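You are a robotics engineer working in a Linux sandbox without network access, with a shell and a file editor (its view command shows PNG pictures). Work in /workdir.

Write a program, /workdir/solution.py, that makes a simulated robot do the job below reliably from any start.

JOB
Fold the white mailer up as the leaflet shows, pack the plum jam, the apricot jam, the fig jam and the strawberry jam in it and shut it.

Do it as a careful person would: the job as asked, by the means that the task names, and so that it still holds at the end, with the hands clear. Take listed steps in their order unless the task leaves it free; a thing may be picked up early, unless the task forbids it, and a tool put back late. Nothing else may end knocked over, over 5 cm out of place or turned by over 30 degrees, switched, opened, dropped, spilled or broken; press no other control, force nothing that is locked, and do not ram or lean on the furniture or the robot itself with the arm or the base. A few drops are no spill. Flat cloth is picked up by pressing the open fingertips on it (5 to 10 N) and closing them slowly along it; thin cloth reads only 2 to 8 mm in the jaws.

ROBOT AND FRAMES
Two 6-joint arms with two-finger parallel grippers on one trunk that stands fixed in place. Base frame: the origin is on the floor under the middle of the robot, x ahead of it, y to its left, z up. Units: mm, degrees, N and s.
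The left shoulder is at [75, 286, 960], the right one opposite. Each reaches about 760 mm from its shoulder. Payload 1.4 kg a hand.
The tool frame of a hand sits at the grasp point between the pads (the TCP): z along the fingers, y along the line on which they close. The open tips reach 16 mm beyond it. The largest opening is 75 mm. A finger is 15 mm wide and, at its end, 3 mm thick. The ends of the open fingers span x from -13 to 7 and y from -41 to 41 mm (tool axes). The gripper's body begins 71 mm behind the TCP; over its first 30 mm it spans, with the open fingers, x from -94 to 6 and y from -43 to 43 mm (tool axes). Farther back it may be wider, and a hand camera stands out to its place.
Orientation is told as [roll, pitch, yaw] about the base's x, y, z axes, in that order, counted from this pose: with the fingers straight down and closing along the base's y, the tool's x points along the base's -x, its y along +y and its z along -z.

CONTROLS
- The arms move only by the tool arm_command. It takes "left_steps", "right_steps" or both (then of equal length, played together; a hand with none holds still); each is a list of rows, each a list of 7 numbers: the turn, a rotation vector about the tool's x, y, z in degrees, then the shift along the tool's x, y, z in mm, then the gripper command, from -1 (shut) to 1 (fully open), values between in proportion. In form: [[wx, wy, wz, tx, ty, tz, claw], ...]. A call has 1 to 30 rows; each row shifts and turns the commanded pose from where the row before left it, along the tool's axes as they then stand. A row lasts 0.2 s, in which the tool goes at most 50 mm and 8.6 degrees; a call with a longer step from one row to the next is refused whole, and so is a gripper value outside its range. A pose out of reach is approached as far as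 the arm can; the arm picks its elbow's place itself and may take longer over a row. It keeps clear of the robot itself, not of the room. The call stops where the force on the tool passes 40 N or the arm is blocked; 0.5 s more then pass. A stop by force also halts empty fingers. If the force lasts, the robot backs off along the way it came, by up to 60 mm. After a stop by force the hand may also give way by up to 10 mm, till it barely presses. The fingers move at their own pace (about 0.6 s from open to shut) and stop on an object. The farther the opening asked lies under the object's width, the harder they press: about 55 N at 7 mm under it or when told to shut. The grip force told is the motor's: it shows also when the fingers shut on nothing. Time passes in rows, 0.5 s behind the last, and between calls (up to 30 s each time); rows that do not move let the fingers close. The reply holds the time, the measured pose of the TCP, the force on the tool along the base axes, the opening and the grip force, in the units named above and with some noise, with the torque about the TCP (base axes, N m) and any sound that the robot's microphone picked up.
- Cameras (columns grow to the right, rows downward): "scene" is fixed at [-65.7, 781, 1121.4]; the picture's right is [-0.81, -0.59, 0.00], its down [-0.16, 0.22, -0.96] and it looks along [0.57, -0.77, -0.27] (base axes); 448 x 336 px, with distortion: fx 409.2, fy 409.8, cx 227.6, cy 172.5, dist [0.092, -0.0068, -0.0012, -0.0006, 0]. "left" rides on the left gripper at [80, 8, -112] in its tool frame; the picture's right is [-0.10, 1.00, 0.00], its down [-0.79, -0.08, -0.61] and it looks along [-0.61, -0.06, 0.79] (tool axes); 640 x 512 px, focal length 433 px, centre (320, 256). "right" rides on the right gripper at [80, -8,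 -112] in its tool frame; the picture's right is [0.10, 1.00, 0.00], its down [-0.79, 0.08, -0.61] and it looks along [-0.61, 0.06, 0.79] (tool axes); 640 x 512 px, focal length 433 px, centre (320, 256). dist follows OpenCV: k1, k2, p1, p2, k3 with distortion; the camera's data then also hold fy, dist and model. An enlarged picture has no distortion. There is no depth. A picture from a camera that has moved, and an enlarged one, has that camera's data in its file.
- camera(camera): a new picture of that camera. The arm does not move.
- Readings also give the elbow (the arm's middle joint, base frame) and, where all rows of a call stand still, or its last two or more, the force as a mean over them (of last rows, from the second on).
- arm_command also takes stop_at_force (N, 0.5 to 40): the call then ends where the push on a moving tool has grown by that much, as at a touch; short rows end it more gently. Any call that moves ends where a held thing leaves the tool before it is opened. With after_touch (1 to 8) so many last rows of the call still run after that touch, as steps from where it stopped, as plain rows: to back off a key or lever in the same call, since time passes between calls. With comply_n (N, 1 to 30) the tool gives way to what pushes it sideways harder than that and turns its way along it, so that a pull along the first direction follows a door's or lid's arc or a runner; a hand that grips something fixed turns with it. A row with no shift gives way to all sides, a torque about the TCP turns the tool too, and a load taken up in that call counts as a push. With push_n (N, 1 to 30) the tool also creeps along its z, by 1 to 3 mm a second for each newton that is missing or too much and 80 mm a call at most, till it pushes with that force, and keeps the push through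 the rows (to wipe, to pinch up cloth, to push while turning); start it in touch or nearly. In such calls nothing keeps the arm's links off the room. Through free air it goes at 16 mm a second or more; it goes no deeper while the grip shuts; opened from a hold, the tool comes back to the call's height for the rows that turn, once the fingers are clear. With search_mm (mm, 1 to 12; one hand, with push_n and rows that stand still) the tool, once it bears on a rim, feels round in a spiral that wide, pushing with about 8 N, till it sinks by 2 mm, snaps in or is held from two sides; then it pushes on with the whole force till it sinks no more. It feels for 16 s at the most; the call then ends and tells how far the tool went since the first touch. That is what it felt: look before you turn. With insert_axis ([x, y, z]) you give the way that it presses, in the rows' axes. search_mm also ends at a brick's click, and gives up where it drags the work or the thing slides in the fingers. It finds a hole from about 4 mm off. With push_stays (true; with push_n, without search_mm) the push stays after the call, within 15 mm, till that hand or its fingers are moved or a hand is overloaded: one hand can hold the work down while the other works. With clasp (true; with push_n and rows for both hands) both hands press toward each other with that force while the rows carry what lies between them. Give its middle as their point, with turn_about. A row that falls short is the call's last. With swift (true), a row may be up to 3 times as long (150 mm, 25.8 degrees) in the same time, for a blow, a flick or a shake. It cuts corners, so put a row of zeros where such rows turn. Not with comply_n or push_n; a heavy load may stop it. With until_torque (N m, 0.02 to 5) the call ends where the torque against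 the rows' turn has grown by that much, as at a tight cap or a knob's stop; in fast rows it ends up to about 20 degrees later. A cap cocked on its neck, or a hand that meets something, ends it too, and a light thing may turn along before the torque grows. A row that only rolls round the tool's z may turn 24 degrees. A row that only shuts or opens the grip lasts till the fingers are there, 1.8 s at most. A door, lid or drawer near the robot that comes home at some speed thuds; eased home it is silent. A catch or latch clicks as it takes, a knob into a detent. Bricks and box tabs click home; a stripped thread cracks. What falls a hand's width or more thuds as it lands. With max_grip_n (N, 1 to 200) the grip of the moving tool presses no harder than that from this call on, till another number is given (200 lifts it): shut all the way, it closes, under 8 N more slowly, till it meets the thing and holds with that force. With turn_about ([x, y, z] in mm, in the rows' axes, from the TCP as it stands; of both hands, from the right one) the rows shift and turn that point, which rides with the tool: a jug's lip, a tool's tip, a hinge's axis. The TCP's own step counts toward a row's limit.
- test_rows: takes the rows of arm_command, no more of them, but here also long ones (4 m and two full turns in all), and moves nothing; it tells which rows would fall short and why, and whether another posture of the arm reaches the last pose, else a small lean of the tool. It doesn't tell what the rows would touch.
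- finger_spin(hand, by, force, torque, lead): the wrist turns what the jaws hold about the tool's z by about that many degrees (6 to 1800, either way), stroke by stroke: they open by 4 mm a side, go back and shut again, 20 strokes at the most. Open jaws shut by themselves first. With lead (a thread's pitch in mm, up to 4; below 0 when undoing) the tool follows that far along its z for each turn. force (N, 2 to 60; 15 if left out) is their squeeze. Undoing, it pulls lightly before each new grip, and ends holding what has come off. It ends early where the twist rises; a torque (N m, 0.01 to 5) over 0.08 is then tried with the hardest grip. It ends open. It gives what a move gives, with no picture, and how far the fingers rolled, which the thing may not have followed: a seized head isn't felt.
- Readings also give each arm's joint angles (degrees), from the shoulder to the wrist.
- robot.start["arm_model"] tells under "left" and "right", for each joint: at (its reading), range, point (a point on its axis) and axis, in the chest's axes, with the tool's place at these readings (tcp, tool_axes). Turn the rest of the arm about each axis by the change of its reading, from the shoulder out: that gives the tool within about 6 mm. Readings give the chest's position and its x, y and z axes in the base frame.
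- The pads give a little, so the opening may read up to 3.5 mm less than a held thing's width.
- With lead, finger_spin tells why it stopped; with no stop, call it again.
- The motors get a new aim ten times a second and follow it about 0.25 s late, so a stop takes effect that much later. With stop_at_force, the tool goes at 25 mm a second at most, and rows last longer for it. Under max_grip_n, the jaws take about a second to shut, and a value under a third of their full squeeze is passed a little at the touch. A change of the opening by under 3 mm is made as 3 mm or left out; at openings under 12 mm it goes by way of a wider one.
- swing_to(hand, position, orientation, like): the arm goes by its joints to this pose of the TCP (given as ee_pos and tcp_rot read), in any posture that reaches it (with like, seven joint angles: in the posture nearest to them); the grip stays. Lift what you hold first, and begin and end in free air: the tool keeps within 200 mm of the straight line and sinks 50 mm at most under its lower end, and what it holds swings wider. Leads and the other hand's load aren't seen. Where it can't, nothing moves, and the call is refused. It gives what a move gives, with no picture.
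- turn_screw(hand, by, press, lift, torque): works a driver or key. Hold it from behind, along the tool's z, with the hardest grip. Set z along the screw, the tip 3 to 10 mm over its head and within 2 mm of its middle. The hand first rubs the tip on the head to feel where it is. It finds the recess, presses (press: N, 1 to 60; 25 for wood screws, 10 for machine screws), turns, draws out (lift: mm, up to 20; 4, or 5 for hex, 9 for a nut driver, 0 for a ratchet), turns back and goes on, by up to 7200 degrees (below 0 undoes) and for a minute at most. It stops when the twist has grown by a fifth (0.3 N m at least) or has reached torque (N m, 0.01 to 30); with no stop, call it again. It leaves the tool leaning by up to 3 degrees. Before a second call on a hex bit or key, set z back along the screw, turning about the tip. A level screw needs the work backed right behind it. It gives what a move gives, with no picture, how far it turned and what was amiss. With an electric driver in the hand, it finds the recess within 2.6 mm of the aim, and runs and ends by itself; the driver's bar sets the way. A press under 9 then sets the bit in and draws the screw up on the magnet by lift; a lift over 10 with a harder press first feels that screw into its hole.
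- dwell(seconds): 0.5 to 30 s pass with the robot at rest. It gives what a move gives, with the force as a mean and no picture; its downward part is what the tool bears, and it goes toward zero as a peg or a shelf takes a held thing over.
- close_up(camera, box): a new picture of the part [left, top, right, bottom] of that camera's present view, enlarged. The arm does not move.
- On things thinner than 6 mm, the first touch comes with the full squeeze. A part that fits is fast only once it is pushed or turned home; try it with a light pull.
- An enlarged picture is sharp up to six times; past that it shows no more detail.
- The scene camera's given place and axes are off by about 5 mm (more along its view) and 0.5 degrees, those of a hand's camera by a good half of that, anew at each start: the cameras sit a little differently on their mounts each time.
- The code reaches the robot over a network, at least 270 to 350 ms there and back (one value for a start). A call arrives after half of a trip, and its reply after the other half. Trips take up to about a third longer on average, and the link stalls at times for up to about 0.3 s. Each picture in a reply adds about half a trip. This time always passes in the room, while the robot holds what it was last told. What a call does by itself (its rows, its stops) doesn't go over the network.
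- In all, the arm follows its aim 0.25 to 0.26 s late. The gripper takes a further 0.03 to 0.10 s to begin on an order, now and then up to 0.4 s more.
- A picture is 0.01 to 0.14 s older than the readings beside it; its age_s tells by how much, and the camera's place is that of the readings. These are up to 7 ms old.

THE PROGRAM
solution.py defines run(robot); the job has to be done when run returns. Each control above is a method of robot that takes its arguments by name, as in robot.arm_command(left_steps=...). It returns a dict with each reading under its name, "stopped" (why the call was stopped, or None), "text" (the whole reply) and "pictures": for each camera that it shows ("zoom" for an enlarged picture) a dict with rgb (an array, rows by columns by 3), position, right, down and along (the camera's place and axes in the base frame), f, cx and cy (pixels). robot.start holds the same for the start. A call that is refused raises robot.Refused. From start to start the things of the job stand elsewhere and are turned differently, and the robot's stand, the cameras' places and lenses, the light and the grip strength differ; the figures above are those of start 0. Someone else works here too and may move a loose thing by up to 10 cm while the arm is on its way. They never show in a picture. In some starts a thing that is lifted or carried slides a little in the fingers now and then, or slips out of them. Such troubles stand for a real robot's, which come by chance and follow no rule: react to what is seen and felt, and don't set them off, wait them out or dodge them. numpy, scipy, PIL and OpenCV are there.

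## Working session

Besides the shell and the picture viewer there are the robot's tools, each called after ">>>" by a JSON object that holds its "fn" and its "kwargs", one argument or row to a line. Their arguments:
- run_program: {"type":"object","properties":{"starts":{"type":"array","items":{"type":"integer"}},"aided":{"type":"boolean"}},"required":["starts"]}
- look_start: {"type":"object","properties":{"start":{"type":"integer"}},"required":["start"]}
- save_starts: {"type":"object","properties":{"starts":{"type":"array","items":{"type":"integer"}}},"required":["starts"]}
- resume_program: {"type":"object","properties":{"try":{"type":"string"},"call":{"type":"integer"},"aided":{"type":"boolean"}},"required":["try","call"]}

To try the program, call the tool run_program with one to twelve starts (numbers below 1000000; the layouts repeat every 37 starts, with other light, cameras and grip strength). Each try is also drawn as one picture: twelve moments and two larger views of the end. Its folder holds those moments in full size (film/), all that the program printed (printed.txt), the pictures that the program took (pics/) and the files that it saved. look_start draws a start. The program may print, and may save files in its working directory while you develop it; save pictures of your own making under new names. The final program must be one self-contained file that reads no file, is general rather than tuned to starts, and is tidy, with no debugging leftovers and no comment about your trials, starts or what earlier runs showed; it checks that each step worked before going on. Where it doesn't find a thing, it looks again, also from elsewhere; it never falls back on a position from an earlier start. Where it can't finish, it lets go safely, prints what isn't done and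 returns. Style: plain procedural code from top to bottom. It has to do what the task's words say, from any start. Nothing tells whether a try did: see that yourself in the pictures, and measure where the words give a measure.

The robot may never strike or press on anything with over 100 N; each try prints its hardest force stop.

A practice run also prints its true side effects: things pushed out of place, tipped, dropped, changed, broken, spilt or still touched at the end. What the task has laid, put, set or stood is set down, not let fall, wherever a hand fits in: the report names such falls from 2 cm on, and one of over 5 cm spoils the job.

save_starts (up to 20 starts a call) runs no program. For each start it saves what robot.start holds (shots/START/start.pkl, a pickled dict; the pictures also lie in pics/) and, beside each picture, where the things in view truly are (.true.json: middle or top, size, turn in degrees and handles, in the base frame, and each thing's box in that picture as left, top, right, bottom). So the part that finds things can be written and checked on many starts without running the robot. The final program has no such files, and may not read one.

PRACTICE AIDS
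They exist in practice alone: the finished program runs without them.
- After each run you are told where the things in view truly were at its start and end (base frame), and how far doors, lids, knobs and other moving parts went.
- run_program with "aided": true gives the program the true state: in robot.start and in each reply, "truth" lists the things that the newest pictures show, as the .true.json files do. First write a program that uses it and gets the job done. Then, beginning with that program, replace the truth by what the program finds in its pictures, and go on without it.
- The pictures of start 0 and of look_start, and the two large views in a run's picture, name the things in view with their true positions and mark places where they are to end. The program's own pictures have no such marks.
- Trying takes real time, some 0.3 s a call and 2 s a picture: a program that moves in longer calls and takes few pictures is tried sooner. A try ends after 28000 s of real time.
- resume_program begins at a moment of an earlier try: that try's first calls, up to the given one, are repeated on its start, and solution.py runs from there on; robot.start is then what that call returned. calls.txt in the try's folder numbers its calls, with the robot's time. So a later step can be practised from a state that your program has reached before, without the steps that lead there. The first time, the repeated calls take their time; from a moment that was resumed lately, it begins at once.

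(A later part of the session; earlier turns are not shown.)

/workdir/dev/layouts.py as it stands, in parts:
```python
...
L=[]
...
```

```bash
cd /workdir; cat dev/h.py; cat dev/dry.py; cat dev/e7.py; cat dev/e8.py
```

```text
# ---- dev harness
import pickle, time
np.set_printoptions(precision=1,suppress=True,linewidth=220)
LOG=open('log.txt','w')
D=SimpleNamespace(n=0,T={},views=0,ref=None,verbose=True)
def say(*a): print(*a,file=LOG,flush=True)
SHORT={'front wall':'front','back wall':'back','lid':'lid','tuck flap':'tuck'}
for _n,_s in (('left',1),('right',-1)):
    for _a,_b in (('outer wall','outer'),('wall top','top'),('inner wall','inner'),('front ear','front ear'),('back ear','back ear'),('lid wing','wing')): SHORT[f'{_n} {_a}']=(_b,_s)
def nm(k): return k if isinstance(k,str) else ''.join(w[0] for w in k[0].split())+'.LR'[k[1]]
def tfolds(): return {SHORT[n[13:]]:t['now'] for n,t in D.T.items() if 'now' in t and n[13:] in SHORT}
def tbox():
    m=D.T.get('white mailer')
    return None if m is None else np.array([*m['centre'][:2],m['yaw']+90])
def tstate():
    m=D.T.get('white mailer')
    if m is None: return ''
    return ' '.join(f'{nm(k)}={v:.{getattr(D,"dec",0)}f}'+('' if 'white mailer '+[a for a,b in SHORT.items() if b==k][0] in D.fresh else '?') for k,v in tfolds().items() if abs(v)>1.5)+f" B{tbox()}"+(f" tilt{m['tilt']} z{m['centre'][2]}" if m['tilt'] else '')
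def local(p):
    o,A=box_frame(S.x); return (p-o)@A
class Spy:
    def __init__(s,r): s.r=r; s.Refused=getattr(r,'Refused',Exception); s.start=r.start; s.eat(r.start)
    def eat(s,r):
        if 'truth' in r: D.fresh={t['name'] for t in r['truth']}
        for t in r.get('truth',[]): D.T[t['name']]=t
    def __getattr__(s,k):
        def f(**a):
            r=getattr(s.r,k)(**a); D.n+=1; s.eat(r)
            for l in r['text'].split('\n'):
                if k=='arm_command' and l.strip() and not l.startswith(('left_','right_','chest','clock')) and 'joints allow' not in l and 'stops so far' not in l: say('   !!',D.n,l[:260],*([r['left_contact_force'],r['right_contact_force']] if 'limit' in l else []))
            return r
        return f
def st(tag='',*hands):
    o=[]
    for h in hands:
        p,R=true_pose(h); a=S.aim[h]; A=box_frame(S.x)[1]
        o+=[h[0],local(p+TIP*R[:,2]),'e',(p+TIP*R[:,2]-a.p-TIP*a.R[:,2])@A,'F',np.array(S.reading[h+'_contact_force'])@A,'g',gap(h),round(S.reading[h+'_finger_force'])]
    say(D.n,tag,*o,tstate())
def snap(size=110,at=(0,0,50)):
    print('snap',file=open('snaps.txt','a'))
    p=S.robot.start['pictures']['scene'] if 'scene' in S.robot.start.get('pictures',{}) else D.scene
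    D.scene={k:v for k,v in p.items() if k!='rgb'}
    d=world(at)-p['position']; u=p['cx']+p['f']*(d@p['right'])/(d@p['along']); v=p['cy']+p['f']*(d@p['down'])/(d@p['along'])
    h=size*p['f']/(d@p['along'])
    S.robot.close_up(camera='scene',box=[int(max(0,u-h*4/3)),int(max(0,v-h)),int(min(448,u+h*4/3)),int(min(336,v+h))])
def checkpoint(name):
    pickle.dump(({k:v for k,v in vars(S).items() if k!='robot'},vars(D)),open(f'cp_{name}.pkl','wb')); say('== checkpoint',name,'call',D.n)
def resume(robot,tr,name):
    a,b=pickle.load(open(f'/workdir/runs/{tr}/cp_{name}.pkl','rb'))
    vars(S).update(a); vars(D).update(b); S.robot=Spy(robot)
    if not hasattr(S,'holding'): S.holding={}
    if not hasattr(S,'reckoned'): S.reckoned={h:True for h in SIDE}
    for a in S.aim.values(): a.off=getattr(a,'off',0.); a.shut=getattr(a,'shut',False)
def sync():
    """box pose and folds from the truth, relative to the moment of the first call"""
    if D.ref is None: D.ref=S.x[BOX]-tbox()
    S.x[BOX]=tbox()+D.ref; doubt(BOX,[1,1,.5])
    for k,v in tfolds().items(): expect(FOLD[k],v,1)
_look=look
def look(hand):
    v=_look(hand); D.views+=1
    pickle.dump((dict(vars(v),bright=None,warm=None,clear=None),S.x,S.P,tbox(),tfolds(),D.T),open(f'v{D.n:03d}.pkl','wb'))
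    return v
_fit_view=fit_view
def fit_view(view,*a,**k):
    p0=true_pose(view.hand)[0]; b0=S.x[BOX].copy(); l0=local(p0)
    r=_fit_view(view,*a,**k)
    if r>.25 and D.ref is not None: D.ref=S.x[BOX]-tbox()
    if D.verbose: say(D.n,'fit',view.hand[0],round(r,2),'hand in box moved',local(true_pose(view.hand)[0])-l0,'box',S.x[BOX],'true',tbox())
    return r
from scipy.spatial import cKDTree
def _boxpts(lo,hi,d=9):
    g=np.stack(np.meshgrid(*[np.linspace(a,b,int((b-a)/d)+2) for a,b in zip(lo,hi)],indexing='ij'),-1).reshape(-1,3)
    return g[np.any((g==lo)|(g==hi),1)]
def _tube(a,b,r,d=12):
    a,b=np.array(a,float),np.array(b,float); L=np.linalg.norm(b-a); e=(b-a)/L; n=np.cross(e,[.3,.5,.8]); n/=np.linalg.norm(n); m=np.cross(e,n)
    return np.array([a+e*t+r*(n*np.cos(f)+m*np.sin(f)) for t in np.linspace(0,L,int(L/d)+2) for f in np.arange(0,6.28,d/r)])
_zs=np.arange(16,-67,-4.)
_back=np.interp(_zs,[-66,-51,-37,-11,16],[-85,-58,-42,-23,-4]); _th=np.interp(_zs,[-66,-51,-37,-11,16],[24,23.5,17,6.3,2.5])
FPTS=np.array([(x,y,z) for z,b,t in zip(_zs,_back,_th) for x in np.linspace(b,6,int((6-b)/7)+2) for y in (0,t)])
BPTS=np.vstack([_boxpts([-94,-43,-95],[6,43,-66]),_boxpts([-70,-60,-92],[-15,60,-72]),_tube([-44,0,-95],[-44,0,-200],30)])
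def hand_points(h,p,R,g):
    s=SIDE[h]; q=joints_for(h,p,R)[0]; P=chain(h,q)[2]
    f=np.vstack([(FPTS+[0,g/2,0])*[1,k,1] for k in (1,-1)])
    cam=np.vstack([_boxpts([64,8*s-14,-128],[96,8*s+14,-96]),_tube([-15,0,-140],[70,8*s,-120],7)])
    return dict(finger=p+f@R.T,body=p+BPTS@R.T,cam=p+cam@R.T,arm=np.vstack([_tube(P[4],P[3],36,20),_tube(P[3],P[2],32,20)]))
def card_gap(pts,skip=()):
    best=(99,None); poses=panel_poses(S.x)
    for k,(name,R,t) in enumerate(zip(PANELS,*poses)):
        if name in skip: continue
        l=(pts-t)@R; c=np.int32(np.clip((l[:,:2]+[130.25,230.25])*2,0,[859,919]))
        m=RASTER[c[:,1],c[:,0]]==k
        if m.any(): best=min(best,(np.abs(l[m,2]).min()-1.4,nm(name)),key=lambda a:a[0])
    return best
def obstacle_gap(P):
    r=99
    for n,t in D.T.items():
        if n.endswith(' jam') and 'goal' not in n and abs(local(np.array(t['centre']))[1])>100: r=min(r,np.maximum(np.linalg.norm(P[:,:2]-t['centre'][:2],axis=1)-23,P[:,2]-822).min()-8)
        if n=='jam tray': r=min(r,np.maximum(np.abs((P-t['centre'])@rot(t['yaw']*UP))[:,:2].max(axis=1)-90,P[:,2]-783).min())
    return r
def clearances(aims):
    H={h:hand_points(h,a.p,a.R,a.grip) for h,a in aims.items()}; out={}
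    A={h:np.vstack(list(v.values())) for h,v in H.items()}
    out['hands']=cKDTree(A['left']).query(A['right'],distance_upper_bound=99)[0].min()
    for h,v in H.items():
        for part in ('body','cam','arm'):
            d,n=card_gap(v[part]); out[f'{h[0]} {part}-{n}']=d
            out[f'{h[0]} {part}-table']=v[part][:,2].min()-TABLE
        P=np.vstack([v['finger'],v['body'],v['cam']])
        out[f'{h[0]} tray']=obstacle_gap(P)
        out[f'{h[0]} stand']=np.maximum(P[:,0]-130,P[:,2]-900).min()
    return out
_move=move
def move(step=30.0,rest=1,options=None,carrying=False,**ways):
    F={h:between(h,w,step) for h,w in ways.items()}; n=max(map(len,F.values())); worst={}
    for i in range(n):
        for k,v in clearances({h:F[h][min(i,len(F[h])-1)] if h in F else S.aim[h] for h in SIDE}).items(): worst[k]=min(worst.get(k,99),v)
    bad={k:round(float(v)) for k,v in worst.items() if v<(12 if k=='hands' else 5)}
    if bad: say('   near',D.n+1,bad)
    for h,w in F.items():
        a=min(w,key=lambda a:margin(h,a.p,a.R))
        if margin(h,a.p,a.R)<3: say('   margin',h,a.p,joints_for(h,a.p,a.R))
    if worst['hands']<4: raise RuntimeError('hands')
    return _move(step,rest,options,carrying,**ways)
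def best_holder(h,spots,path,z=2,grip=0,n=5,cap=30):
    """holder postures (mailer frame) ranked by clearance from the worker's path"""
    o='left' if h=='right' else 'right'
    W=cKDTree(np.vstack([np.vstack(list(hand_points(o,a.p,a.R,a.grip).values())) for a in path]))
    out=[]
    for sp in spots:
      az=outward(h,world([*sp,0]))-S.x[BOX[2]]
      for dy in range(-120,121,15):
        for dt in range(-60,61,15):
          for lean in (0,10,20,30,40,50):
            yaw,tw=round((az+dy)/5)*5,round((az+dt)/5)*5
            a=at([*sp[:2],sp[2] if len(sp)>2 else z],tool_axes(yaw,tw,lean),grip); m=margin(h,a.p,a.R)
            if m<12 or (lean==0 and dt): continue
            v=hand_points(h,a.p,a.R,grip); rest=np.vstack([v['body'],v['cam']])
            d=min(99,W.query(np.vstack(list(v.values()))[::2],distance_upper_bound=99)[0].min())
            c=min(rest[:,2].min()-TABLE-15,card_gap(rest)[0],np.maximum(rest[:,0]-130,rest[:,2]-900).min())
            out.append((min(d,c,cap)-lean/10-abs(dt)/30,sp,yaw,tw,lean,round(d),round(c),round(m)))
    for r in sorted(out,reverse=True)[:n]: say('holder',r[1:])

def dry(**k):
    for n in FOLD:
        if nm(n) in k: S.x[FOLD[n]]=k[nm(n)]
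def zoom(hand,target,size):
    print('snap',file=open('snaps.txt','a'))
    v=look(hand)
    if v is None: return
    c=camera_pose(S.x,v); u=project(v,c,world(target)); h=size*v.f/np.linalg.norm(world(target)-c[0])
    S.robot.close_up(camera=hand,box=[int(max(0,u[0]-h*1.25)),int(max(0,u[1]-h)),int(min(640,u[0]+h*1.25)),int(min(512,u[1]+h))])
"""dry run of a script against a fake robot that goes where it is told"""
import sys,os,numpy as np
src=open('/workdir/solution.py').read(); os.chdir('/tmp'); exec(src)
LOG=sys.stdout
class Fake:
    start={}
    def reply(s):
        r=dict(S.reading,stopped=None,text='')
        r.pop('truth',None)
        for h in SIDE:
            a=S.aim[h]; q=joints_for(h,a.p,a.R)[0]; p,R=chain(h,q-joint_error(S.x,h,gravity(h,q),S.way[h]))[:2]
            from scipy.spatial.transform import Rotation as Ro
            r[h+'_ee_pos']=p; r[h+'_tcp_rot']=Ro.from_matrix(R@tool_axes(0)).as_euler('xyz',degrees=True); r[h+'_finger_gap']=a.grip; r[h+'_finger_force']=8; r[h+'_ft_torque']=[0,0,0]
        return r
    def arm_command(s,**k): return s.reply()
    dwell=swing_to=arm_command
def look(h): return None
def fit_view(*a,**k): return 1
def snap(*a,**k): pass
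def st(*a): pass
def checkpoint(n): print('==',n)
def sync(): pass
D.dry=True
import json
DRY=json.loads(os.environ.get('DRY','{}'))
run(Fake())
print('dry ok')
def run(robot):
    begin(Spy(robot))
    v=make_view('left',robot.start['pictures']['left'])
    fit_view(v,(20,10,6,4),search_mailer([v],240,180)[0])
    park('right'); calibrate('left'); park('left'); calibrate('right')
    for h in SIDE: say(h,np.round(S.x[ARM[h]],2).tolist())
    snap(200); checkpoint('cal')
def run(robot):
    resume(robot,'059_start35','pinched'); sync(); hand='left'; A,_=roll_plan(hand)
    try:
        latch('left',A)
        a=S.aim['right']; move(15,1,dict(max_grip_n=200),right=[shifted(a,[0,0,0],30),shifted(a,[0,0,0],30),shifted(a,[0,0,70],30)]); dry(oL=90,tL=90,iL=90); sync(); checkpoint('left')
        B,_=roll_plan('right'); roll_over('right',B); latch('right',B); snap(110); checkpoint('rolls')
    except Unfinished as e: say('UNFINISHED',e)
```

```bash
cd /workdir; cat dev/s.py
```

```text
def sin(a): return np.sin(np.radians(a))
def cos(a): return np.cos(np.radians(a))
def go_on(ok):
    if not ok: raise Unfinished('stopped')
def room(hand,a,others=None):
    v=hand_points(hand,a.p,a.R,a.grip); rest=np.vstack([v['body'],v['cam'],v['arm']]); P=np.vstack([v['finger'],v['body'],v['cam']])
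    r=min(card_gap(rest)[0],rest[:,2].min()-TABLE-5,np.maximum(P[:,0]-130,P[:,2]-900).min())
    r=min(r,obstacle_gap(np.vstack([P,v['arm']])))
    if others is not None: r=min(r,others.query(np.vstack([P,v['arm']]),distance_upper_bound=99)[0].min()-25)
    return r
def tree(hand,path): return cKDTree(np.vstack([np.vstack(list(hand_points(hand,a.p,a.R,a.grip).values())) for a in path]))
def easiest(hand, options, path, others=None):
    """Of (cost, option) pairs the one whose way points the arm reaches best."""
    ranked=sorted(((min(min(margin(hand, p.p, p.R) for p in path(o)), 14) - c,k) for k,(c,o) in enumerate(options)),reverse=True)
    best=(-1e9,)
    for sc,k in ranked:
        if sc<=best[0]: break
        r=min(room(hand,a,others) for a in path(options[k][1]))
        best=max(best,(sc+min(r-10,0),k,r))
    o=options[best[1]][1]
    say('   easiest',o,'margin',round(min(margin(hand, p.p, p.R) for p in path(o))),'room',round(best[2]))
    return o
def rise(hand, height=90):
    a=S.aim[hand]
    move(**{hand:[aim((a.p+[0,0,max(0,TABLE+height-a.p[2])],a.R),a.grip)]})
FLAPS={('wing',1):((186,76.7),90,51.8),('wing',-1):((186,-76.7),-90,51.8),'tuck':((231,0),0,56),'front':((-57.5,-30),180,62.5),
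       ('inner',1):((0,158),90,58),('inner',-1):((0,-158),-90,58)}
def jaws(name,keys,hand='left'):
    crease,out,depth=FLAPS[name]; w=heading(out)
    def point(option,inside,t,grip,z=0,press=0,shut=False,share=1):
        flip,slant=option; c=np.array([*crease,CARD+z+4*abs(sin(slant))])
        if name=='tuck': c[1]=-30*flip
        a=at(c-inside*w,rot(t*heading(out-90))@rot(slant*w)@tool_axes(out+90*flip),grip,flip,[0,0,-press],shut); a.off*=share
        return a
    option=easiest(hand,[(abs(sl)/6,(f,sl)) for f in (1,-1) for sl in range(-35,36,5)],lambda o:[point(o,*k) for k in keys])
    say(nm(name),'option',option)
    return lambda *a,**k: point(option,*a,**k)
def see(hand,spread=(4,4,1.5)):
    doubt(BOX,spread); return fit_view(look(hand))
def lift_flat(name,tilt,hand='left'):
    R=FLAPS[name][2]; J=jaws(name,[(7,-6,75),(7,-6,75,70),(7,tilt,R),(7,tilt,75,8)],hand); g0=R+5
    for n,(bias,press) in enumerate(((-2.6,16),(-4,16),(-1.5,16),(-5,18),(-3,22))):
        go(hand,J(65-R,-6,75,70)); see(hand); a=0; s=7
        ok=move(12,0,dict(max_grip_n=9),**{hand:[J(65-R,-6,75,20),J(65-R,-6,75,5),J(65-R,-6,75,3.5,4,share=-1),J(s,-6,g0,3,4,share=-1),J(s,-6,g0,3,4,share=-1),
            J(s,bias,g0,-1,press,share=.4),J(s,bias,g0,-1,press,share=.4)]}); st('down',hand)
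        g=gap(hand)
        Q=lambda a,f=press: J(s,bias+a,np.hypot(g-R+1+(R-1)*cos(a),(R-1)*sin(a)),0,f,True)
        ok=ok and move(10,**{hand:[Q(a) for a in (0,0,.7,1.5,2.2,3,4,6,9,14)]}); say('  try',bias,press,g,gap(hand)); st('13',hand)
        ok=ok and gap(hand)>R-5 and S.reading[hand+'_finger_force']>3; a=13
        if ok:
            s+=gap(hand)-g; g=gap(hand)
            ok=move(10,2,dict(max_grip_n=12),**{hand:[Q(a,20) for a in np.linspace(16,tilt-bias,8)]}); st('top',hand); a=tilt-bias
            ok=ok and gap(hand)>Q(a).grip-10
        g=gap(hand)
        move(10,1,dict(max_grip_n=200),**{hand:[J(s,bias+a,g,3),J(s,bias+a,min(g+14,75),4),J(s,bias+a,75,8),J(s-4,a/2,75,30),J(s-4,0,75,50)]}); sync(); st('off')
        if ok: return
    raise Unfinished('no lift')
def fold_over(name,tilt,hand='left',press=26):
    R=FLAPS[name][2]; a0=fold(name)
    s=69-R*cos(a0); h=R*sin(a0); J=jaws(name,[(s,-1,75),(s,-1,75,h+40),(s,tilt,50),(s,tilt,8)])
    go(hand,J(s,-1,75,h+40)); see(hand)
    path=[]
    for a in np.arange(a0+2,170,4):
        d=np.array([s+R*cos(a),R*sin(a)]); g=np.sqrt(d@d-h*h); t=np.degrees(np.arctan2(d[1],d[0])-np.arctan2(h,g))
        if t>tilt: break
        path.append(J(s,t,g-4,0,20))
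    go_on(move(12,0,dict(max_grip_n=10),**{hand:[J(s,-1,75,15),J(s,-1,75,-2),J(s,1,75,0,18),J(s,1,66,0,18),J(s,1,66,0,18)]+path})); st(f'tilted {a:.0f} {g:.0f}',hand)
    go_on(move(10,3,dict(max_grip_n=200),**{hand:[J(s,tilt,g,0,press) for g in np.linspace(g-6,7,12)]})); st('closed',hand)
    go_on(move(10,1,**{hand:[J(s,tilt,30,0,10),J(s,tilt-15,60,0,4),J(s,20,75,4),J(s,0,75,70)]})); sync(); st('off')

def drag(name,target,hand='left'):
    """by a standing flap"""
    crease,out,R=FLAPS[name]; w=heading(out)
    start=S.x[BOX].copy(); delta=np.array(target)-start; delta[2]=wrapped(delta[2])
    def path(option,z=0,grip=2,shut=True):
        pts=[]
        for share in np.linspace(0,1,int(abs(delta[2])/8)+2):
            S.x[BOX]=start+delta*share
            pts.append(at([*crease,22+z],rot(option[1]*w)@tool_axes(out+90*option[0]),grip,shut=shut))
        S.x[BOX]=start
        return pts
    option=easiest(hand,[(abs(sl)/6,(f,sl)) for f in (1,-1) for sl in range(-35,36,5)],lambda o:path(o)+path(o,70)); say('drag',option)
    go(hand,path(option,70,50,False)[0]); see(hand); start=S.x[BOX].copy(); delta=np.array(target)-start; delta[2]=wrapped(delta[2])
    go_on(move(15,**{hand:[path(option,0,50,False)[0]]}))
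    go_on(move(15,5,dict(max_grip_n=30),**{hand:[path(option)[0]]})); st('grip',hand)
    go_on(move(12,2,**{hand:path(option,2)})); st('dragged',hand)
    move(15,1,dict(max_grip_n=200),**{hand:[path(option,0,2,False)[-1],path(option,0,40,False)[-1],path(option,0,40,False)[-1],path(option,70,50,False)[-1]]}); S.x[BOX]=start+delta; sync(); st('off')

def press_over(name,peak,hand='left',press=24):
    R=FLAPS[name][2]; a0=fold(name); s=min(R+6,68-R*cos(a0)); J=jaws(name,[(s,0,75),(s,0,75,R+25),(s,25,s),(s,42,32)])
    go(hand,J(s,0,75,R+25)); see(hand)
    go_on(move(12,**{hand:[J(s,0,75,15),J(s,0,75,-2),J(s,3,75,0,16)]})); st(f'down {s:.0f}',hand)
    path=[J(s,12,s+8,0,18),J(s,25,s+2,0,20)]
    for a in np.linspace(125,peak,9):
        r=np.interp(a,[125,170],[0.6*s,R-11]); d=np.array([s+r*cos(a)+2*sin(a),r*sin(a)-2*cos(a)-1.4])
        path.append(J(s,np.degrees(np.arctan2(d[1],d[0])),np.hypot(*d)-1,0,press,False,0 if a>140 else 1))
    go_on(move(10,**{hand:path[:5]})); st('half',hand)
    go_on(move(10,4,**{hand:path[5:]})); st('peak',hand)
    go_on(move(14,**{hand:[J(s,30,35,0,14),J(s,25,s,0,6),J(s,8,75,2),J(s-5,0,75,R+25)]})); sync(); st('off')
def hold(hand,spots,avoid,press=20,grip=0,side=(0,0),options=None):
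    """options: (cost, (spot, yaw, toward, lean))"""
    point=lambda o,z=0,F=(0,0,0): at([*o[0],CARD+z],tool_axes(*o[1:]),grip,0,F)
    az=outward(hand,world([*spots[0],0]))-S.x[BOX[2]]
    options=options or [(l/5+abs(dy)/30+abs(dt)/30+k*2,(sp,round(az+dy),round(az+dt),l)) for k,sp in enumerate(spots) for dy in range(-90,91,30) for dt in range(-60,61,20) for l in (10,20,30,40)]
    o=easiest(hand,options,lambda o:[point(o),point(o,90)],tree('left' if hand=='right' else 'right',avoid))
    go(hand,point(o,100))
    go_on(move(15,**{hand:[point(o,12),point(o,-2),point(o,0,[*side,-press])]})); st('hold',hand)
    S.holding={hand:S.aim[hand]}; D.hold=(hand,np.array([*o[0],CARD]),tool_axes(*o[1:]),grip,press)
def bear(side):
    hand,P,ax,grip,press=D.hold
    return at(P,ax,grip,0,[*side,-press])
def unhold():
    hand,P,ax,grip,press=D.hold; S.holding={}
    move(15,**{hand:[at(P+[0,0,4],ax,grip),at(P+[0,0,100],ax,grip)]}); aside(hand)
def aside(hand):
    s=SIDE[hand]; go(hand,aim((np.array([300,380*s,950]) if s>0 else np.array([330,-130,950]),tool_axes(0 if s>0 else 30)),40))
def back_wall():
    W=('wing',1)
    def G(sl,b,e,w=45,r=28,g=2,shut=True,F=(0,0)): return on(W,{'back':b,'lid':e-b,W:w},[182,76.7+r,0],rot([0,0,sl])@tool_axes(0,-90,90),g,shut=shut,force=[F[0],0,F[1]])
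    w0=fold(W)
    sl=easiest('left',[(abs(sl-10)/6,sl) for sl in range(-10,41,5)],lambda sl:[G(sl,0,0,w0,80),G(sl,0,0,w0),G(sl,0,0),G(sl,60,35),G(sl,160,32),G(sl,82,22,w0,80)]); say('slant',sl)
    go('left',G(sl,0,0,w0,100,40,False)); see('left')
    hold('right',[(-23,8)],[S.aim['left']],22,70,options=[((l-30)/4,((-23,8),0,0,l)) for l in (30,34,38,42)])
    go_on(move(15,left=[G(sl,0,0,w0,28,40,False)]))
    go_on(move(10,3,left=[G(sl,0,0,w0)])); st('grip','left')
    for P in ([(0,0,0,0),(10,10,0,1),(20,20,0,1),(30,26,-1,1),(45,33,-3,1),(60,35,-5,0)],[(75,35,-7,-2),(90,33,-8,-4),(105,32,-9,-6),(120,32,-8,-8)],[(135,32,-6,-10),(148,34,-4,-12),(160,36,-2,-15)],[(166,38,-1,-18)]):
        go_on(move(12,left=[G(sl,b,e,F=F) for b,e,*F in P],right=[bear((-P[-1][2],0))])); st(P[-1],'left')
    S.robot.dwell(seconds=3); st('held','left')
    move(12,left=[G(sl,b,e) for b,e in [(150,36),(135,36),(120,34),(100,26)]]+[G(sl,86,18,w0)],right=[bear((0,0))]); st('back','left')
    move(12,2,left=[G(sl,86,18,w0,28,40,False),G(sl,86,18,w0,28,40,False),G(sl,86,18,w0,95,40,False)]); dry(back=86,lid=-68,beL=-37,beR=-37); sync(); st('off','left')
    unhold()
def ear_plan(hand,k):
    s=SIDE[hand]; wall='back' if k>0 else 'front'; name=(wall+' ear',int(s))
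    def point(o,du,dv,g,low=0,F=(0,0),up=0):
        flip,yaw,roll,lean=o; z=33-21*low; u0=57.5+z*np.tan(np.radians(90-fold(wall)))
        return at([k*(u0+du),s*(84.8+dv),z+up],rot([0,12*k*low,0])@tool_axes(90*s*flip+yaw,-90*s+yaw,lean-(16 if flip>0 else 2)*low)@rot(roll*UP),g,int(k*s*flip),[k*F[0],s*F[1],0])
    back=max(52*sin(-fold(name)),0)+14
    options=[(abs(y)/4+abs(r)/4+abs(l-44)/3,(f,y,r,l)) for f in (1,-1) for y in range(-15,16,5) for r in (-10,-5,0,5,10) for l in (36,40,44,48)]
    keys=lambda o:[point(o,back,60,15,1,up=50),point(o,back,26,15,1),point(o,-20,28,40,1),point(o,-33,2,54),point(o,-26,-22,44),point(o,-9,-22,10),point(o,-30,60,54,up=20)]
    o=easiest(hand,options,keys)
    return name,back,(lambda *a,**k: point(o,*a,**k)),keys(o)
def ear(hand,name,back,A,keys):
    go(hand,A(-30,60,54,up=70)); see(hand)
    go_on(move(15,**{hand:[A(back,60,15,1,up=70),A(back,55,15,1,up=20),A(back,26,15,1)]})); st('behind',hand)
    arc=lambda a,r,g,f,low=0: A(-r*sin(a)+3*cos(a),r*cos(a)+2*sin(a),g,low,(-f*cos(a),-f*sin(a)))
    go_on(move(10,**{hand:[A(8,32,20,1,(-3,0))]+[arc(a,35,g,3,1) for a,g in ((15,28),(30,36),(45,44))]})); st(45,hand)
    go_on(move(10,**{hand:[arc(a,33,g,3+a/40,low) for a,g,low in ((60,50,.6),(75,54,.25),(90,54,0))]})); st(90,hand)
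    go_on(move(8,**{hand:[arc(a,33,g,3+a/30) for a,g in ((105,51),(120,45),(133,38))]})); st(133,hand)
    go_on(move(6,3,**{hand:[A(-20,-22,25,0,(0,-5)),A(-14,-22,17,0,(0,-3)),A(-9,-22,11,0,(0,-2))]})); st('pinch',hand)
    move(10,**{hand:[A(-22,-22,36),arc(120,33,50,0),arc(90,33,54,0),arc(65,36,54,0),A(-30,60,54,up=20),A(-30,60,54,up=70)]}); dry(**{nm(name):88}); sync(); st('off')
def ears(hand):
    s=SIDE[hand]; other='right' if s>0 else 'left'
    aside(hand)
    plans=[ear_plan(hand,k) for k in (-1,1)]
    hold(other,[(-8,-70*s),(-8,-45*s)],plans[0][3]+plans[1][3],20,0)
    for p in plans: ear(hand,*p)
    aside(hand); unhold()

def roll_plan(hand):
    s=SIDE[hand]
    def point(o,v,z,g,lean,F=(0,0),finger=-1,shut=False,slant=None,u=None):
        axes=rot([-s*lean,0,0])@rot([0,-(o[0] if slant is None else slant),0])@tool_axes(0)
        return at([o[1] if u is None else u,s*v,z],axes,g,int(finger*s),[0,s*F[0],F[1]],shut)
    options=[(abs(sl-15)/5+abs(u)/10,(sl,u)) for sl in range(-10,41,5) for u in (-10,0,10)]
    keys=lambda o:[point(o,230,4,0,15),point(o,195,20,0,25),point(o,150,75,0,40),point(o,92,100,0,45),point(o,56,80,50,40),point(o,52,52,42,18),point(o,80,28,10,0),point(o,80,16,9,0,slant=50,u=30)]
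    o=easiest(hand,options,keys); D.o=o
    return (lambda *a,**k: point(o,*a,**k)),keys(o)
def roll_over(hand,A):
    go(hand,A(170,110,60,30)); see(hand)
    go_on(move(15,2,**{hand:[A(230,50,0,15),A(230,12,0,15),A(230,5,0,15)]})); st('beside',hand)
    go_on(move(8,**{hand:[A(212,5,0,20),A(206,6,0,22)]})); st('touch',hand)
    arc=lambda a,r,lean: A(88.2+r*cos(a),r*sin(a),0,lean,(-sin(a),cos(a)))
    go_on(move(8,**{hand:[arc(8,114,26),arc(14,110,32),arc(22,104,38)]})); st('lifted',hand)
    go_on(move(12,**{hand:[arc(a,100,45) for a in (30,45,60,75,88)]})); st('up',hand)
    go_on(move(8,**{hand:[A(*k) for k in [(70,90,40,45,(-2,-1)),(56,80,50,40,(-2,-2)),(50,68,48,30,(-2,-3)),(52,52,42,18,(-2,-3)),(60,38,33,10,(-2,-2)),(70,30,21,5,(-2,-1))]]})); st('over',hand)
    go_on(move(4,2,**{hand:[A(75,24,16,0),A(78,24,13,0)]})); st('straddle',hand)
def latch(hand,A):
    W=lambda z,g,F=0,shut=False: A(89-g,z,g,0,(0,-F),slant=50,u=30,shut=shut)
    go_on(move(6,2,dict(max_grip_n=200),**{hand:[W(26,13)]})); st('slant',hand)
    go_on(move(4,5,dict(max_grip_n=14),**{hand:[W(26,9,0,True)]})); st('pinch',hand)
    go_on(move(4,3,dict(max_grip_n=5),**{hand:[W(26,9,0,True)]}))
    for z,F in ((20,0),(16,3),(14,8)):
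        go_on(move(4,3,**{hand:[W(z,9,F,True)]})); st((z,F),hand)
        if 'click' in S.reading['text']: break
    go_on(move(4,3,dict(max_grip_n=20),**{hand:[W(19,9,0,True)]})); st('stay',hand)
    S.holding={hand:S.aim[hand]}
def take_ear(hand,k,others,stay):
    s=SIDE[hand]; wall='back' if k>0 else 'front'; name=(wall+' ear',int(s))
    def point(o,g,z=0,F=0,lean=0,shut=False):
        return at([k*(25+38*sin(lean)),s*(84.8+32*cos(fold(name))*(not shut)),36+z],rot([0,-o[1],0])@tool_axes(o[0]),g,0,[0,0,-F],shut)
    o=easiest(hand,[(abs(sl-10)/5,(y,sl)) for y in (0,180) for sl in range(-10,31,5)],lambda o:[point(o,40,50),point(o,40)],others)
    lean=90-fold(wall)
    go(hand,point(o,40,60,0,lean)); see(hand)
    go_on(move(15,**{hand:[point(o,40,0,0,lean)]}))
    go_on(move(15,4,dict(max_grip_n=30),**{hand:[point(o,2,0,0,lean,True)]})); st('ear',hand)
    go_on(move(4,2,**{hand:[point(o,2,-2,8,-2,True)]})); st('upright',hand)
    if stay:
        go_on(move(4,2,**{hand:[point(o,2,-2,14,-2,True)]})); S.holding={hand:S.aim[hand]}
    else: move(12,dict(),dict(max_grip_n=200),**{hand:[point(o,20,-1,2,-2),point(o,20,-1,0,-2),point(o,30,50)]}) if 0 else move(12,1,dict(max_grip_n=200),**{hand:[point(o,20,-1,2,-2),point(o,20,-1,0,-2),point(o,30,50)]})
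    st('left',hand)
def front_wall():
    def P(o,a,F=0,r=48,up=0):
        return at([-57.5-r*cos(a)-2*sin(a),-25,1.4+r*sin(a)-1.4*cos(a)+up],tool_axes(*o),0,0,[F*sin(a),0,F*cos(a)])
    keys=lambda o:[P(o,50,up=60),P(o,50),P(o,110),P(o,165)]
    o=easiest('right',[(abs(l-25)/4+abs(t)/10,(y,t,l)) for y in (-90,0,90) for t in (0,15,30,45) for l in (15,25,35)],keys)
    hold('left',[(42,55),(85,50)],keys(o),20,0)
    go('right',P(o,50,up=60)); see('right')
    go_on(move(12,right=[P(o,50),P(o,75,1),P(o,100,3),P(o,120,4),P(o,135,5)])); st(135,'right')
    for a,F in ((145,6),(153,8),(160,10),(163,13),(163,16)):
        go_on(move(6,4,right=[P(o,a,F)])); st((a,F),'right')
    S.robot.dwell(seconds=3); st('held','right')
    move(12,right=[P(o,150,3),P(o,120),P(o,90),P(o,60),P(o,60,up=60)]); dry(front=90); sync(); st('off')
    unhold()
```

```bash
cd /workdir; cat runs/064_start35/log.txt | cut -c1-260; echo; cat runs/063_start35/log.txt | cut -c1-260; cat dev/layouts.py; python3 - <<'E'
exec(open('dev/layouts.py').read())
import numpy as np
np.set_printoptions(precision=0,suppress=True,linewidth=200)
for k,v in (L.items() if isinstance(L,dict) else enumerate(L)): print(k,v)
E
```

```text
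   easiest (15, 0) margin 18 room 0
   !! 287 stopped in row 3 (left hand): the held thing left the tool; the commanded pose is now the measured one
288 slant l [18.4 86.7 19.6] e [-11.6   3.5  -6.4] F [-0.4 -0.2  1.4] g 13.2 3 front=85.2 feR=88.2 iR=20.9? feL=90.0 oL=90.4 back=88.9 beR=91.4 tL=51.6 beL=90.0? iL=122.8 wL=85.3? lid=-78.9? wR=91.3 tuck=101.3? B[397. 194.  13.]
289 pinch l [19.4 88.3 20.9] e [-10.6   3.1  -5.1] F [ 0.3 -1.9 -2.7] g 8.4 32 front=85.2 feR=88.2 iR=20.9? feL=89.9 oL=90.4 back=88.9 beR=91.2 tL=58.9 beL=90.0? iL=120.7 wL=85.3? lid=-78.9? wR=91.3 tuck=101.3? B[398. 195.  13.] tilt1 z773.0
   near 291 {'l body-tL': 0}
291 (20, 0) l [21.7 88.3 17.6] e [-8.3  3.1 -2.4] F [-9.2  3.9 21.6] g 8.7 34 front=85.2 feR=88.2 iR=20.9? feL=90.0 oL=90.4 back=89.0 beR=90.5 tL=59.6 beL=90.0? iL=120.0 wL=85.3? lid=-78.9? wR=91.3 tuck=101.3? B[399. 195.  12.]
   near 292 {'l body-tL': -1}
   !! 292 stopped in row 4 (left hand): the force on the tool passed its limit at 44 N (the readings are from after the stop); the commanded pose is now the measured one [-7.5, 0.4, 24.5] [-1.5, -0.7, 3.3]
UNFINISHED stopped

   easiest (1, 15, 0) margin 37 room 11
287 slant l [21.7 84.1 19. ] e [-8.3  0.9 -7. ] F [-1.4  0.9  1.9] g 11.8 3 front=85.2 feR=88.2 iR=20.9? feL=90.0 oL=90.4 back=88.8 beR=90.8 tL=55.3 beL=90.0? iL=121.4 wL=85.3? lid=-78.9? wR=91.3 tuck=101.3? B[400. 193.  12.]
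288 pinch l [22.2 86.  20.2] e [-7.8  0.8 -5.8] F [ 0.5 -1.9 -2.3] g 9.0 9 front=85.2 feR=88.2 iR=20.9? feL=89.9 oL=90.4 back=88.9 beR=90.8 tL=59.2 beL=90.0? iL=120.3 wL=85.3? lid=-78.9? wR=91.3 tuck=101.3? B[400. 193.  12.]
289 pinch l [22.2 86.  20.2] e [-7.8  0.8 -5.8] F [ 0.5 -1.8 -2.3] g 9.0 7 front=85.2 feR=88.2 iR=20.9? feL=90.0 oL=90.4 back=88.9 beR=90.8 tL=59.7 beL=90.0? iL=119.8 wL=85.3? lid=-78.9? wR=91.3 tuck=101.3? B[400. 193.  12.]
   near 290 {'l body-tL': 0}
290 (20, 0) l [26.6 85.6 18.2] e [-3.4  0.4 -1.8] F [-9.8  1.8 14.4] g 9.8 6 front=85.2 feR=88.2 iR=20.9? feL=89.8 oL=90.3 back=89.3 beR=89.9 tL=76.5 beL=90.0? iL=103.8 wL=85.3? lid=-78.9? wR=91.3 tuck=101.3? B[402. 193.  11.]
   near 291 {'l body-tL': -1}
   !! 291 heard: click, click
291 (16, 3) l [28.5 85.9 16.3] e [-1.5  0.7  0.3] F [-14.    3.6  26.8] g 9.8 7 front=88.0 feR=88.2 iR=20.9? feL=90.0 oL=90.4 back=89.4 beR=89.5 tL=90.5 beL=90.0? iL=89.9 wL=85.3? lid=-78.9? wR=91.3 tuck=101.3? B[403. 193.  10.]
   near 292 {'l body-tL': -1}
292 (14, 8) l [26.  86.9 12.4] e [-4.   1.7 -1.6] F [-9.   1.8 29.7] g 9.8 7 front=88.0 feR=88.2 iR=20.9? feL=90.0 oL=90.4 back=89.4 beR=89.5 tL=90.5 beL=90.0? iL=89.9 wL=85.3? lid=-78.9? wR=91.3 tuck=101.3? B[403. 193.  10.]
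   near 293 {'l body-tL': -1}
293 (14, 14) l [24.5 87.5 10.9] e [-5.5  2.3 -3.1] F [-7.5  0.8 34.2] g 9.8 7 front=88.0 feR=88.2 iR=20.9? feL=89.8 oL=90.3 back=89.5 beR=89.5 tL=90.5 beL=90.0? iL=89.9 wL=85.3? lid=-78.9? wR=91.3 tuck=101.3? B[404. 193.  10.]
   near 295 {'l body-tL': -1}
295 off front=88.0? feR=88.2 iR=20.9 feL=89.5 oL=89.6 back=91.0 beR=90.7 tL=88.5 beL=90.0? iL=90.8 wL=85.3? lid=-78.9? wR=91.3 tuck=101.3? B[402. 192.  11.] tilt1 z772.0
import json,glob,numpy as np,pickle
L=[]
for s in range(37):
    T={}
    for f in glob.glob(f'/workdir/shots/{s}/pics/*.true.json'):
        d=json.load(open(f))
        for t in (d if isinstance(d,list) else d.get('things',[])): T[t['name']]=t
    m=T['white mailer']; J={n:np.array(T[n+' jam']['centre'][:2]) for n in ('plum','apricot','fig','strawberry') if n+' jam' in T}
    L.append(dict(box=np.array([*m['centre'][:2],(m['yaw']+270)%360-180]),jars=J,tray=T.get('jam tray')))
    if __name__=='__main__':
        P=np.array(list(J.values())); print(s,L[-1]['box'],len(J),P.mean(0).round() if len(J) else '', np.round(np.degrees(np.arctan2(*(P[1]-P[0])[::-1]))%90) if len(J)>1 else '')
0 [382. 237. -41.] 4 [ 479. -278.] 20.0
1 [315. 119.   0.] 4 [ 421. -349.] 84.0
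2 [453. 226.  -4.] 4 [ 567. -178.] 0.0
3 [463. 234. -26.] 4 [ 498. -186.] 1.0
4 [437. 175.   8.] 4 [ 587. -198.] 41.0
5 [453. 264.   2.] 4 [ 418. -112.] 63.0
6 [449. 162.  23.] 4 [ 466. -228.] 50.0
7 [376. 319. -21.] 4 [470. -74.] 61.0
8 [478. 158.  -1.] 4 [ 487. -274.] 11.0
9 [473. 316.  16.] 4 [554. -76.] 35.0
10 [404. 279.   8.] 4 [ 471. -174.] 74.0
11 [433. 265.  22.] 4 [522. -84.] 4.0
12 [330. 122. -12.] 4 [ 447. -310.] 31.0
13 [476. 174. -28.] 4 [ 542. -196.] 48.0
14 [347. 128. -25.] 4 [ 443. -282.] 6.0
15 [438. 281.   3.] 4 [ 435. -200.] 54.0
16 [446. 113.  12.] 4 [ 531. -211.] 85.0
17 [425. 202.   8.] 4 [ 469. -156.] 49.0
18 [278.  58.   7.] 4 [ 451. -285.] 58.0
19 [395. 258.  71.] 4 [ 461. -160.] 83.0
20 [441. 260.  -4.] 4 [ 619. -153.] 36.0
21 [525. 167. 141.] 4 [ 455. -156.] 77.0
22 [437. 205.   7.] 4 [ 517. -187.] 75.0
23 [383. 187.  14.] 4 [ 507. -242.] 34.0
24 [333. 169.  -3.] 4 [ 430. -256.] 34.0
25 [380. 279. -13.] 4 [ 412. -175.] 65.0
26 [390.  75.  76.] 4 [ 470. -298.] 64.0
27 [434. 295. -16.] 4 [458. -61.] 68.0
28 [426. 229.   0.] 4 [ 507. -190.] 23.0
29 [410. 224. -20.] 4 [ 531. -158.] 21.0
30 [482. 270.  12.] 4 [ 534. -143.] 25.0
31 [425. 185. -10.] 4 [ 556. -104.] 75.0
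32 [462. 110.  18.] 4 [ 597. -226.] 4.0
33 [457. 271.   9.] 4 [ 478. -204.] 28.0
34 [392. 271.  24.] 4 [544. -98.] 23.0
35 [388. 149.   4.] 4 [ 500. -164.] 48.0
36 [433. 240. -15.] 4 [ 526. -234.] 8.0
0 {'box': array([382., 237., -41.]), 'jars': {'plum': array([ 530., -301.]), 'apricot': array([ 502., -226.]), 'fig': array([ 427., -255.]), 'strawberry': array([ 456., -330.])}, 'tray': None}
1 {'box': array([315., 119.,   0.]), 'jars': {'plum': array([ 465., -314.]), 'apricot': array([ 386., -305.]), 'fig': array([ 377., -385.]), 'strawberry': array([ 457., -393.])}, 'tray': {'name': 'jam tray', 'centre': [421.0, -349.0, 776.0], 'size': [180.0, 180.0, 12.0], 'yaw': 174.0, 'tilt': 0, 'foot_top_z': [770.0, 782.0], 'box': [0, 187, 103, 334]}}
2 {'box': array([453., 226.,  -4.]), 'jars': {'plum': array([ 527., -218.]), 'apricot': array([ 607., -218.]), 'fig': array([ 607., -138.]), 'strawberry': array([ 527., -138.])}, 'tray': None}
3 {'box': array([463., 234., -26.]), 'jars': {'plum': array([ 458., -146.]), 'apricot': array([ 459., -226.]), 'fig': array([ 539., -225.]), 'strawberry': array([ 538., -145.])}, 'tray': {'name': 'jam tray', 'centre': [498.0, -185.0, 776.0], 'size': [180.0, 180.0, 12.0], 'yaw': -89.0, 'tilt': 0, 'foot_top_z': [770.0, 782.0], 'box': [0, 239, 122, 373]}}
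4 {'box': array([437., 175.,   8.]), 'jars': {'plum': array([ 591., -141.]), 'apricot': array([ 530., -194.]), 'fig': array([ 583., -254.]), 'strawberry': array([ 643., -201.])}, 'tray': None}
5 {'box': array([453., 264.,   2.]), 'jars': {'plum': array([400., -58.]), 'apricot': array([ 364., -130.]), 'fig': array([ 436., -166.]), 'strawberry': array([472., -94.])}, 'tray': None}
6 {'box': array([449., 162.,  23.]), 'jars': {'plum': array([ 523., -223.]), 'apricot': array([ 462., -172.]), 'fig': array([ 410., -233.]), 'strawberry': array([ 471., -284.])}, 'tray': None}
7 {'box': array([376., 319., -21.]), 'jars': {'plum': array([455., -19.]), 'apricot': array([416., -89.]), 'fig': array([ 486., -128.]), 'strawberry': array([525., -58.])}, 'tray': None}
8 {'box': array([478., 158.,  -1.]), 'jars': {'plum': array([ 534., -306.]), 'apricot': array([ 518., -227.]), 'fig': array([ 440., -243.]), 'strawberry': array([ 455., -321.])}, 'tray': None}
9 {'box': array([473., 316.,  16.]), 'jars': {'plum': array([ 544., -131.]), 'apricot': array([609., -86.]), 'fig': array([564., -20.]), 'strawberry': array([498., -66.])}, 'tray': None}
10 {'box': array([404., 279.,   8.]), 'jars': {'plum': array([ 421., -201.]), 'apricot': array([ 498., -223.]), 'fig': array([ 520., -146.]), 'strawberry': array([ 444., -124.])}, 'tray': None}
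11 {'box': array([433., 265.,  22.]), 'jars': {'plum': array([ 564., -121.]), 'apricot': array([559., -42.]), 'fig': array([479., -47.]), 'strawberry': array([ 484., -127.])}, 'tray': None}
12 {'box': array([330., 122., -12.]), 'jars': {'plum': array([ 461., -255.]), 'apricot': array([ 392., -297.]), 'fig': array([ 434., -365.]), 'strawberry': array([ 502., -324.])}, 'tray': None}
13 {'box': array([476., 174., -28.]), 'jars': {'plum': array([ 539., -139.]), 'apricot': array([ 486., -198.]), 'fig': array([ 545., -252.]), 'strawberry': array([ 599., -193.])}, 'tray': {'name': 'jam tray', 'centre': [542.0, -196.0, 776.0], 'size': [180.0, 180.0, 12.0], 'yaw': -132.0, 'tilt': 0, 'foot_top_z': [770.0, 782.0], 'box': [0, 226, 131, 373]}}
14 {'box': array([347., 128., -25.]), 'jars': {'plum': array([ 478., -237.]), 'apricot': array([ 399., -246.]), 'fig': array([ 408., -326.]), 'strawberry': array([ 487., -317.])}, 'tray': {'name': 'jam tray', 'centre': [443.0, -281.0, 776.0], 'size': [180.0, 180.0, 12.0], 'yaw': -173.0, 'tilt': 0, 'foot_top_z': [770.0, 782.0], 'box': [0, 198, 130, 369]}}
15 {'box': array([438., 281.,   3.]), 'jars': {'plum': array([ 379., -209.]), 'apricot': array([ 444., -256.]), 'fig': array([ 491., -192.]), 'strawberry': array([ 427., -144.])}, 'tray': None}
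16 {'box': array([446., 113.,  12.]), 'jars': {'plum': array([ 574., -175.]), 'apricot': array([ 494., -168.]), 'fig': array([ 488., -248.]), 'strawberry': array([ 568., -254.])}, 'tray': None}
17 {'box': array([425., 202.,   8.]), 'jars': {'plum': array([466., -99.]), 'apricot': array([ 413., -159.]), 'fig': array([ 472., -212.]), 'strawberry': array([ 526., -152.])}, 'tray': None}
18 {'box': array([278.,  58.,   7.]), 'jars': {'plum': array([ 507., -273.]), 'apricot': array([ 439., -230.]), 'fig': array([ 396., -297.]), 'strawberry': array([ 463., -340.])}, 'tray': {'name': 'jam tray', 'centre': [451.0, -285.0, 776.0], 'size': [180.0, 180.0, 12.0], 'yaw': 147.0, 'tilt': 0, 'foot_top_z': [770.0, 782.0], 'box': [0, 213, 115, 368]}}
19 {'box': array([395., 258.,  71.]), 'jars': {'plum': array([ 496., -205.]), 'apricot': array([ 506., -126.]), 'fig': array([ 426., -115.]), 'strawberry': array([ 416., -195.])}, 'tray': None}
20 {'box': array([441., 260.,  -4.]), 'jars': {'plum': array([ 610., -209.]), 'apricot': array([ 675., -162.]), 'fig': array([628., -97.]), 'strawberry': array([ 563., -144.])}, 'tray': None}
21 {'box': array([525., 167., 141.]), 'jars': {'plum': array([ 485., -204.]), 'apricot': array([ 503., -126.]), 'fig': array([ 425., -108.]), 'strawberry': array([ 407., -186.])}, 'tray': None}
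22 {'box': array([437., 205.,   7.]), 'jars': {'plum': array([ 545., -236.]), 'apricot': array([ 566., -159.]), 'fig': array([ 489., -138.]), 'strawberry': array([ 468., -215.])}, 'tray': None}
23 {'box': array([383., 187.,  14.]), 'jars': {'plum': array([ 562., -252.]), 'apricot': array([ 518., -186.]), 'fig': array([ 451., -231.]), 'strawberry': array([ 496., -297.])}, 'tray': None}
24 {'box': array([333., 169.,  -3.]), 'jars': {'plum': array([ 485., -267.]), 'apricot': array([ 440., -201.]), 'fig': array([ 374., -246.]), 'strawberry': array([ 419., -312.])}, 'tray': None}
25 {'box': array([380., 279., -13.]), 'jars': {'plum': array([ 431., -228.]), 'apricot': array([ 465., -156.]), 'fig': array([ 392., -122.]), 'strawberry': array([ 359., -195.])}, 'tray': None}
26 {'box': array([390.,  75.,  76.]), 'jars': {'plum': array([ 416., -317.]), 'apricot': array([ 488., -352.]), 'fig': array([ 523., -280.]), 'strawberry': array([ 451., -245.])}, 'tray': {'name': 'jam tray', 'centre': [469.0, -298.0, 776.0], 'size': [180.0, 180.0, 12.0], 'yaw': -26.0, 'tilt': 0, 'foot_top_z': [770.0, 782.0], 'box': [0, 246, 88, 384]}}
27 {'box': array([434., 295., -16.]), 'jars': {'plum': array([510., -39.]), 'apricot': array([435.,  -9.]), 'fig': array([406., -84.]), 'strawberry': array([ 481., -113.])}, 'tray': None}
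28 {'box': array([426., 229.,   0.]), 'jars': {'plum': array([ 529., -137.]), 'apricot': array([ 455., -168.]), 'fig': array([ 485., -242.]), 'strawberry': array([ 559., -211.])}, 'tray': None}
29 {'box': array([410., 224., -20.]), 'jars': {'plum': array([ 583., -181.]), 'apricot': array([ 554., -106.]), 'fig': array([ 479., -136.]), 'strawberry': array([ 509., -210.])}, 'tray': None}
30 {'box': array([482., 270.,  12.]), 'jars': {'plum': array([ 515., -196.]), 'apricot': array([ 587., -162.]), 'fig': array([553., -90.]), 'strawberry': array([ 481., -124.])}, 'tray': None}
31 {'box': array([425., 185., -10.]), 'jars': {'plum': array([605., -76.]), 'apricot': array([528., -56.]), 'fig': array([ 508., -133.]), 'strawberry': array([ 585., -153.])}, 'tray': None}
32 {'box': array([462., 110.,  18.]), 'jars': {'plum': array([ 559., -268.]), 'apricot': array([ 639., -263.]), 'fig': array([ 635., -183.]), 'strawberry': array([ 555., -188.])}, 'tray': None}
33 {'box': array([457., 271.,   9.]), 'jars': {'plum': array([ 424., -187.]), 'apricot': array([ 462., -258.]), 'fig': array([ 532., -220.]), 'strawberry': array([ 494., -149.])}, 'tray': None}
34 {'box': array([392., 271.,  24.]), 'jars': {'plum': array([ 596., -119.]), 'apricot': array([565., -46.]), 'fig': array([492., -77.]), 'strawberry': array([ 523., -150.])}, 'tray': None}
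35 {'box': array([388., 149.,   4.]), 'jars': {'plum': array([ 497., -108.]), 'apricot': array([ 443., -167.]), 'fig': array([ 502., -221.]), 'strawberry': array([ 556., -162.])}, 'tray': {'name': 'jam tray', 'centre': [499.0, -164.0, 776.0], 'size': [180.0, 180.0, 12.0], 'yaw': -132.0, 'tilt': 0, 'foot_top_z': [770.0, 782.0], 'box': [27, 219, 234, 335]}}
36 {'box': array([433., 240., -15.]), 'jars': {'plum': array([ 481., -200.]), 'apricot': array([ 492., -279.]), 'fig': array([ 571., -268.]), 'strawberry': array([ 560., -189.])}, 'tray': None}
```

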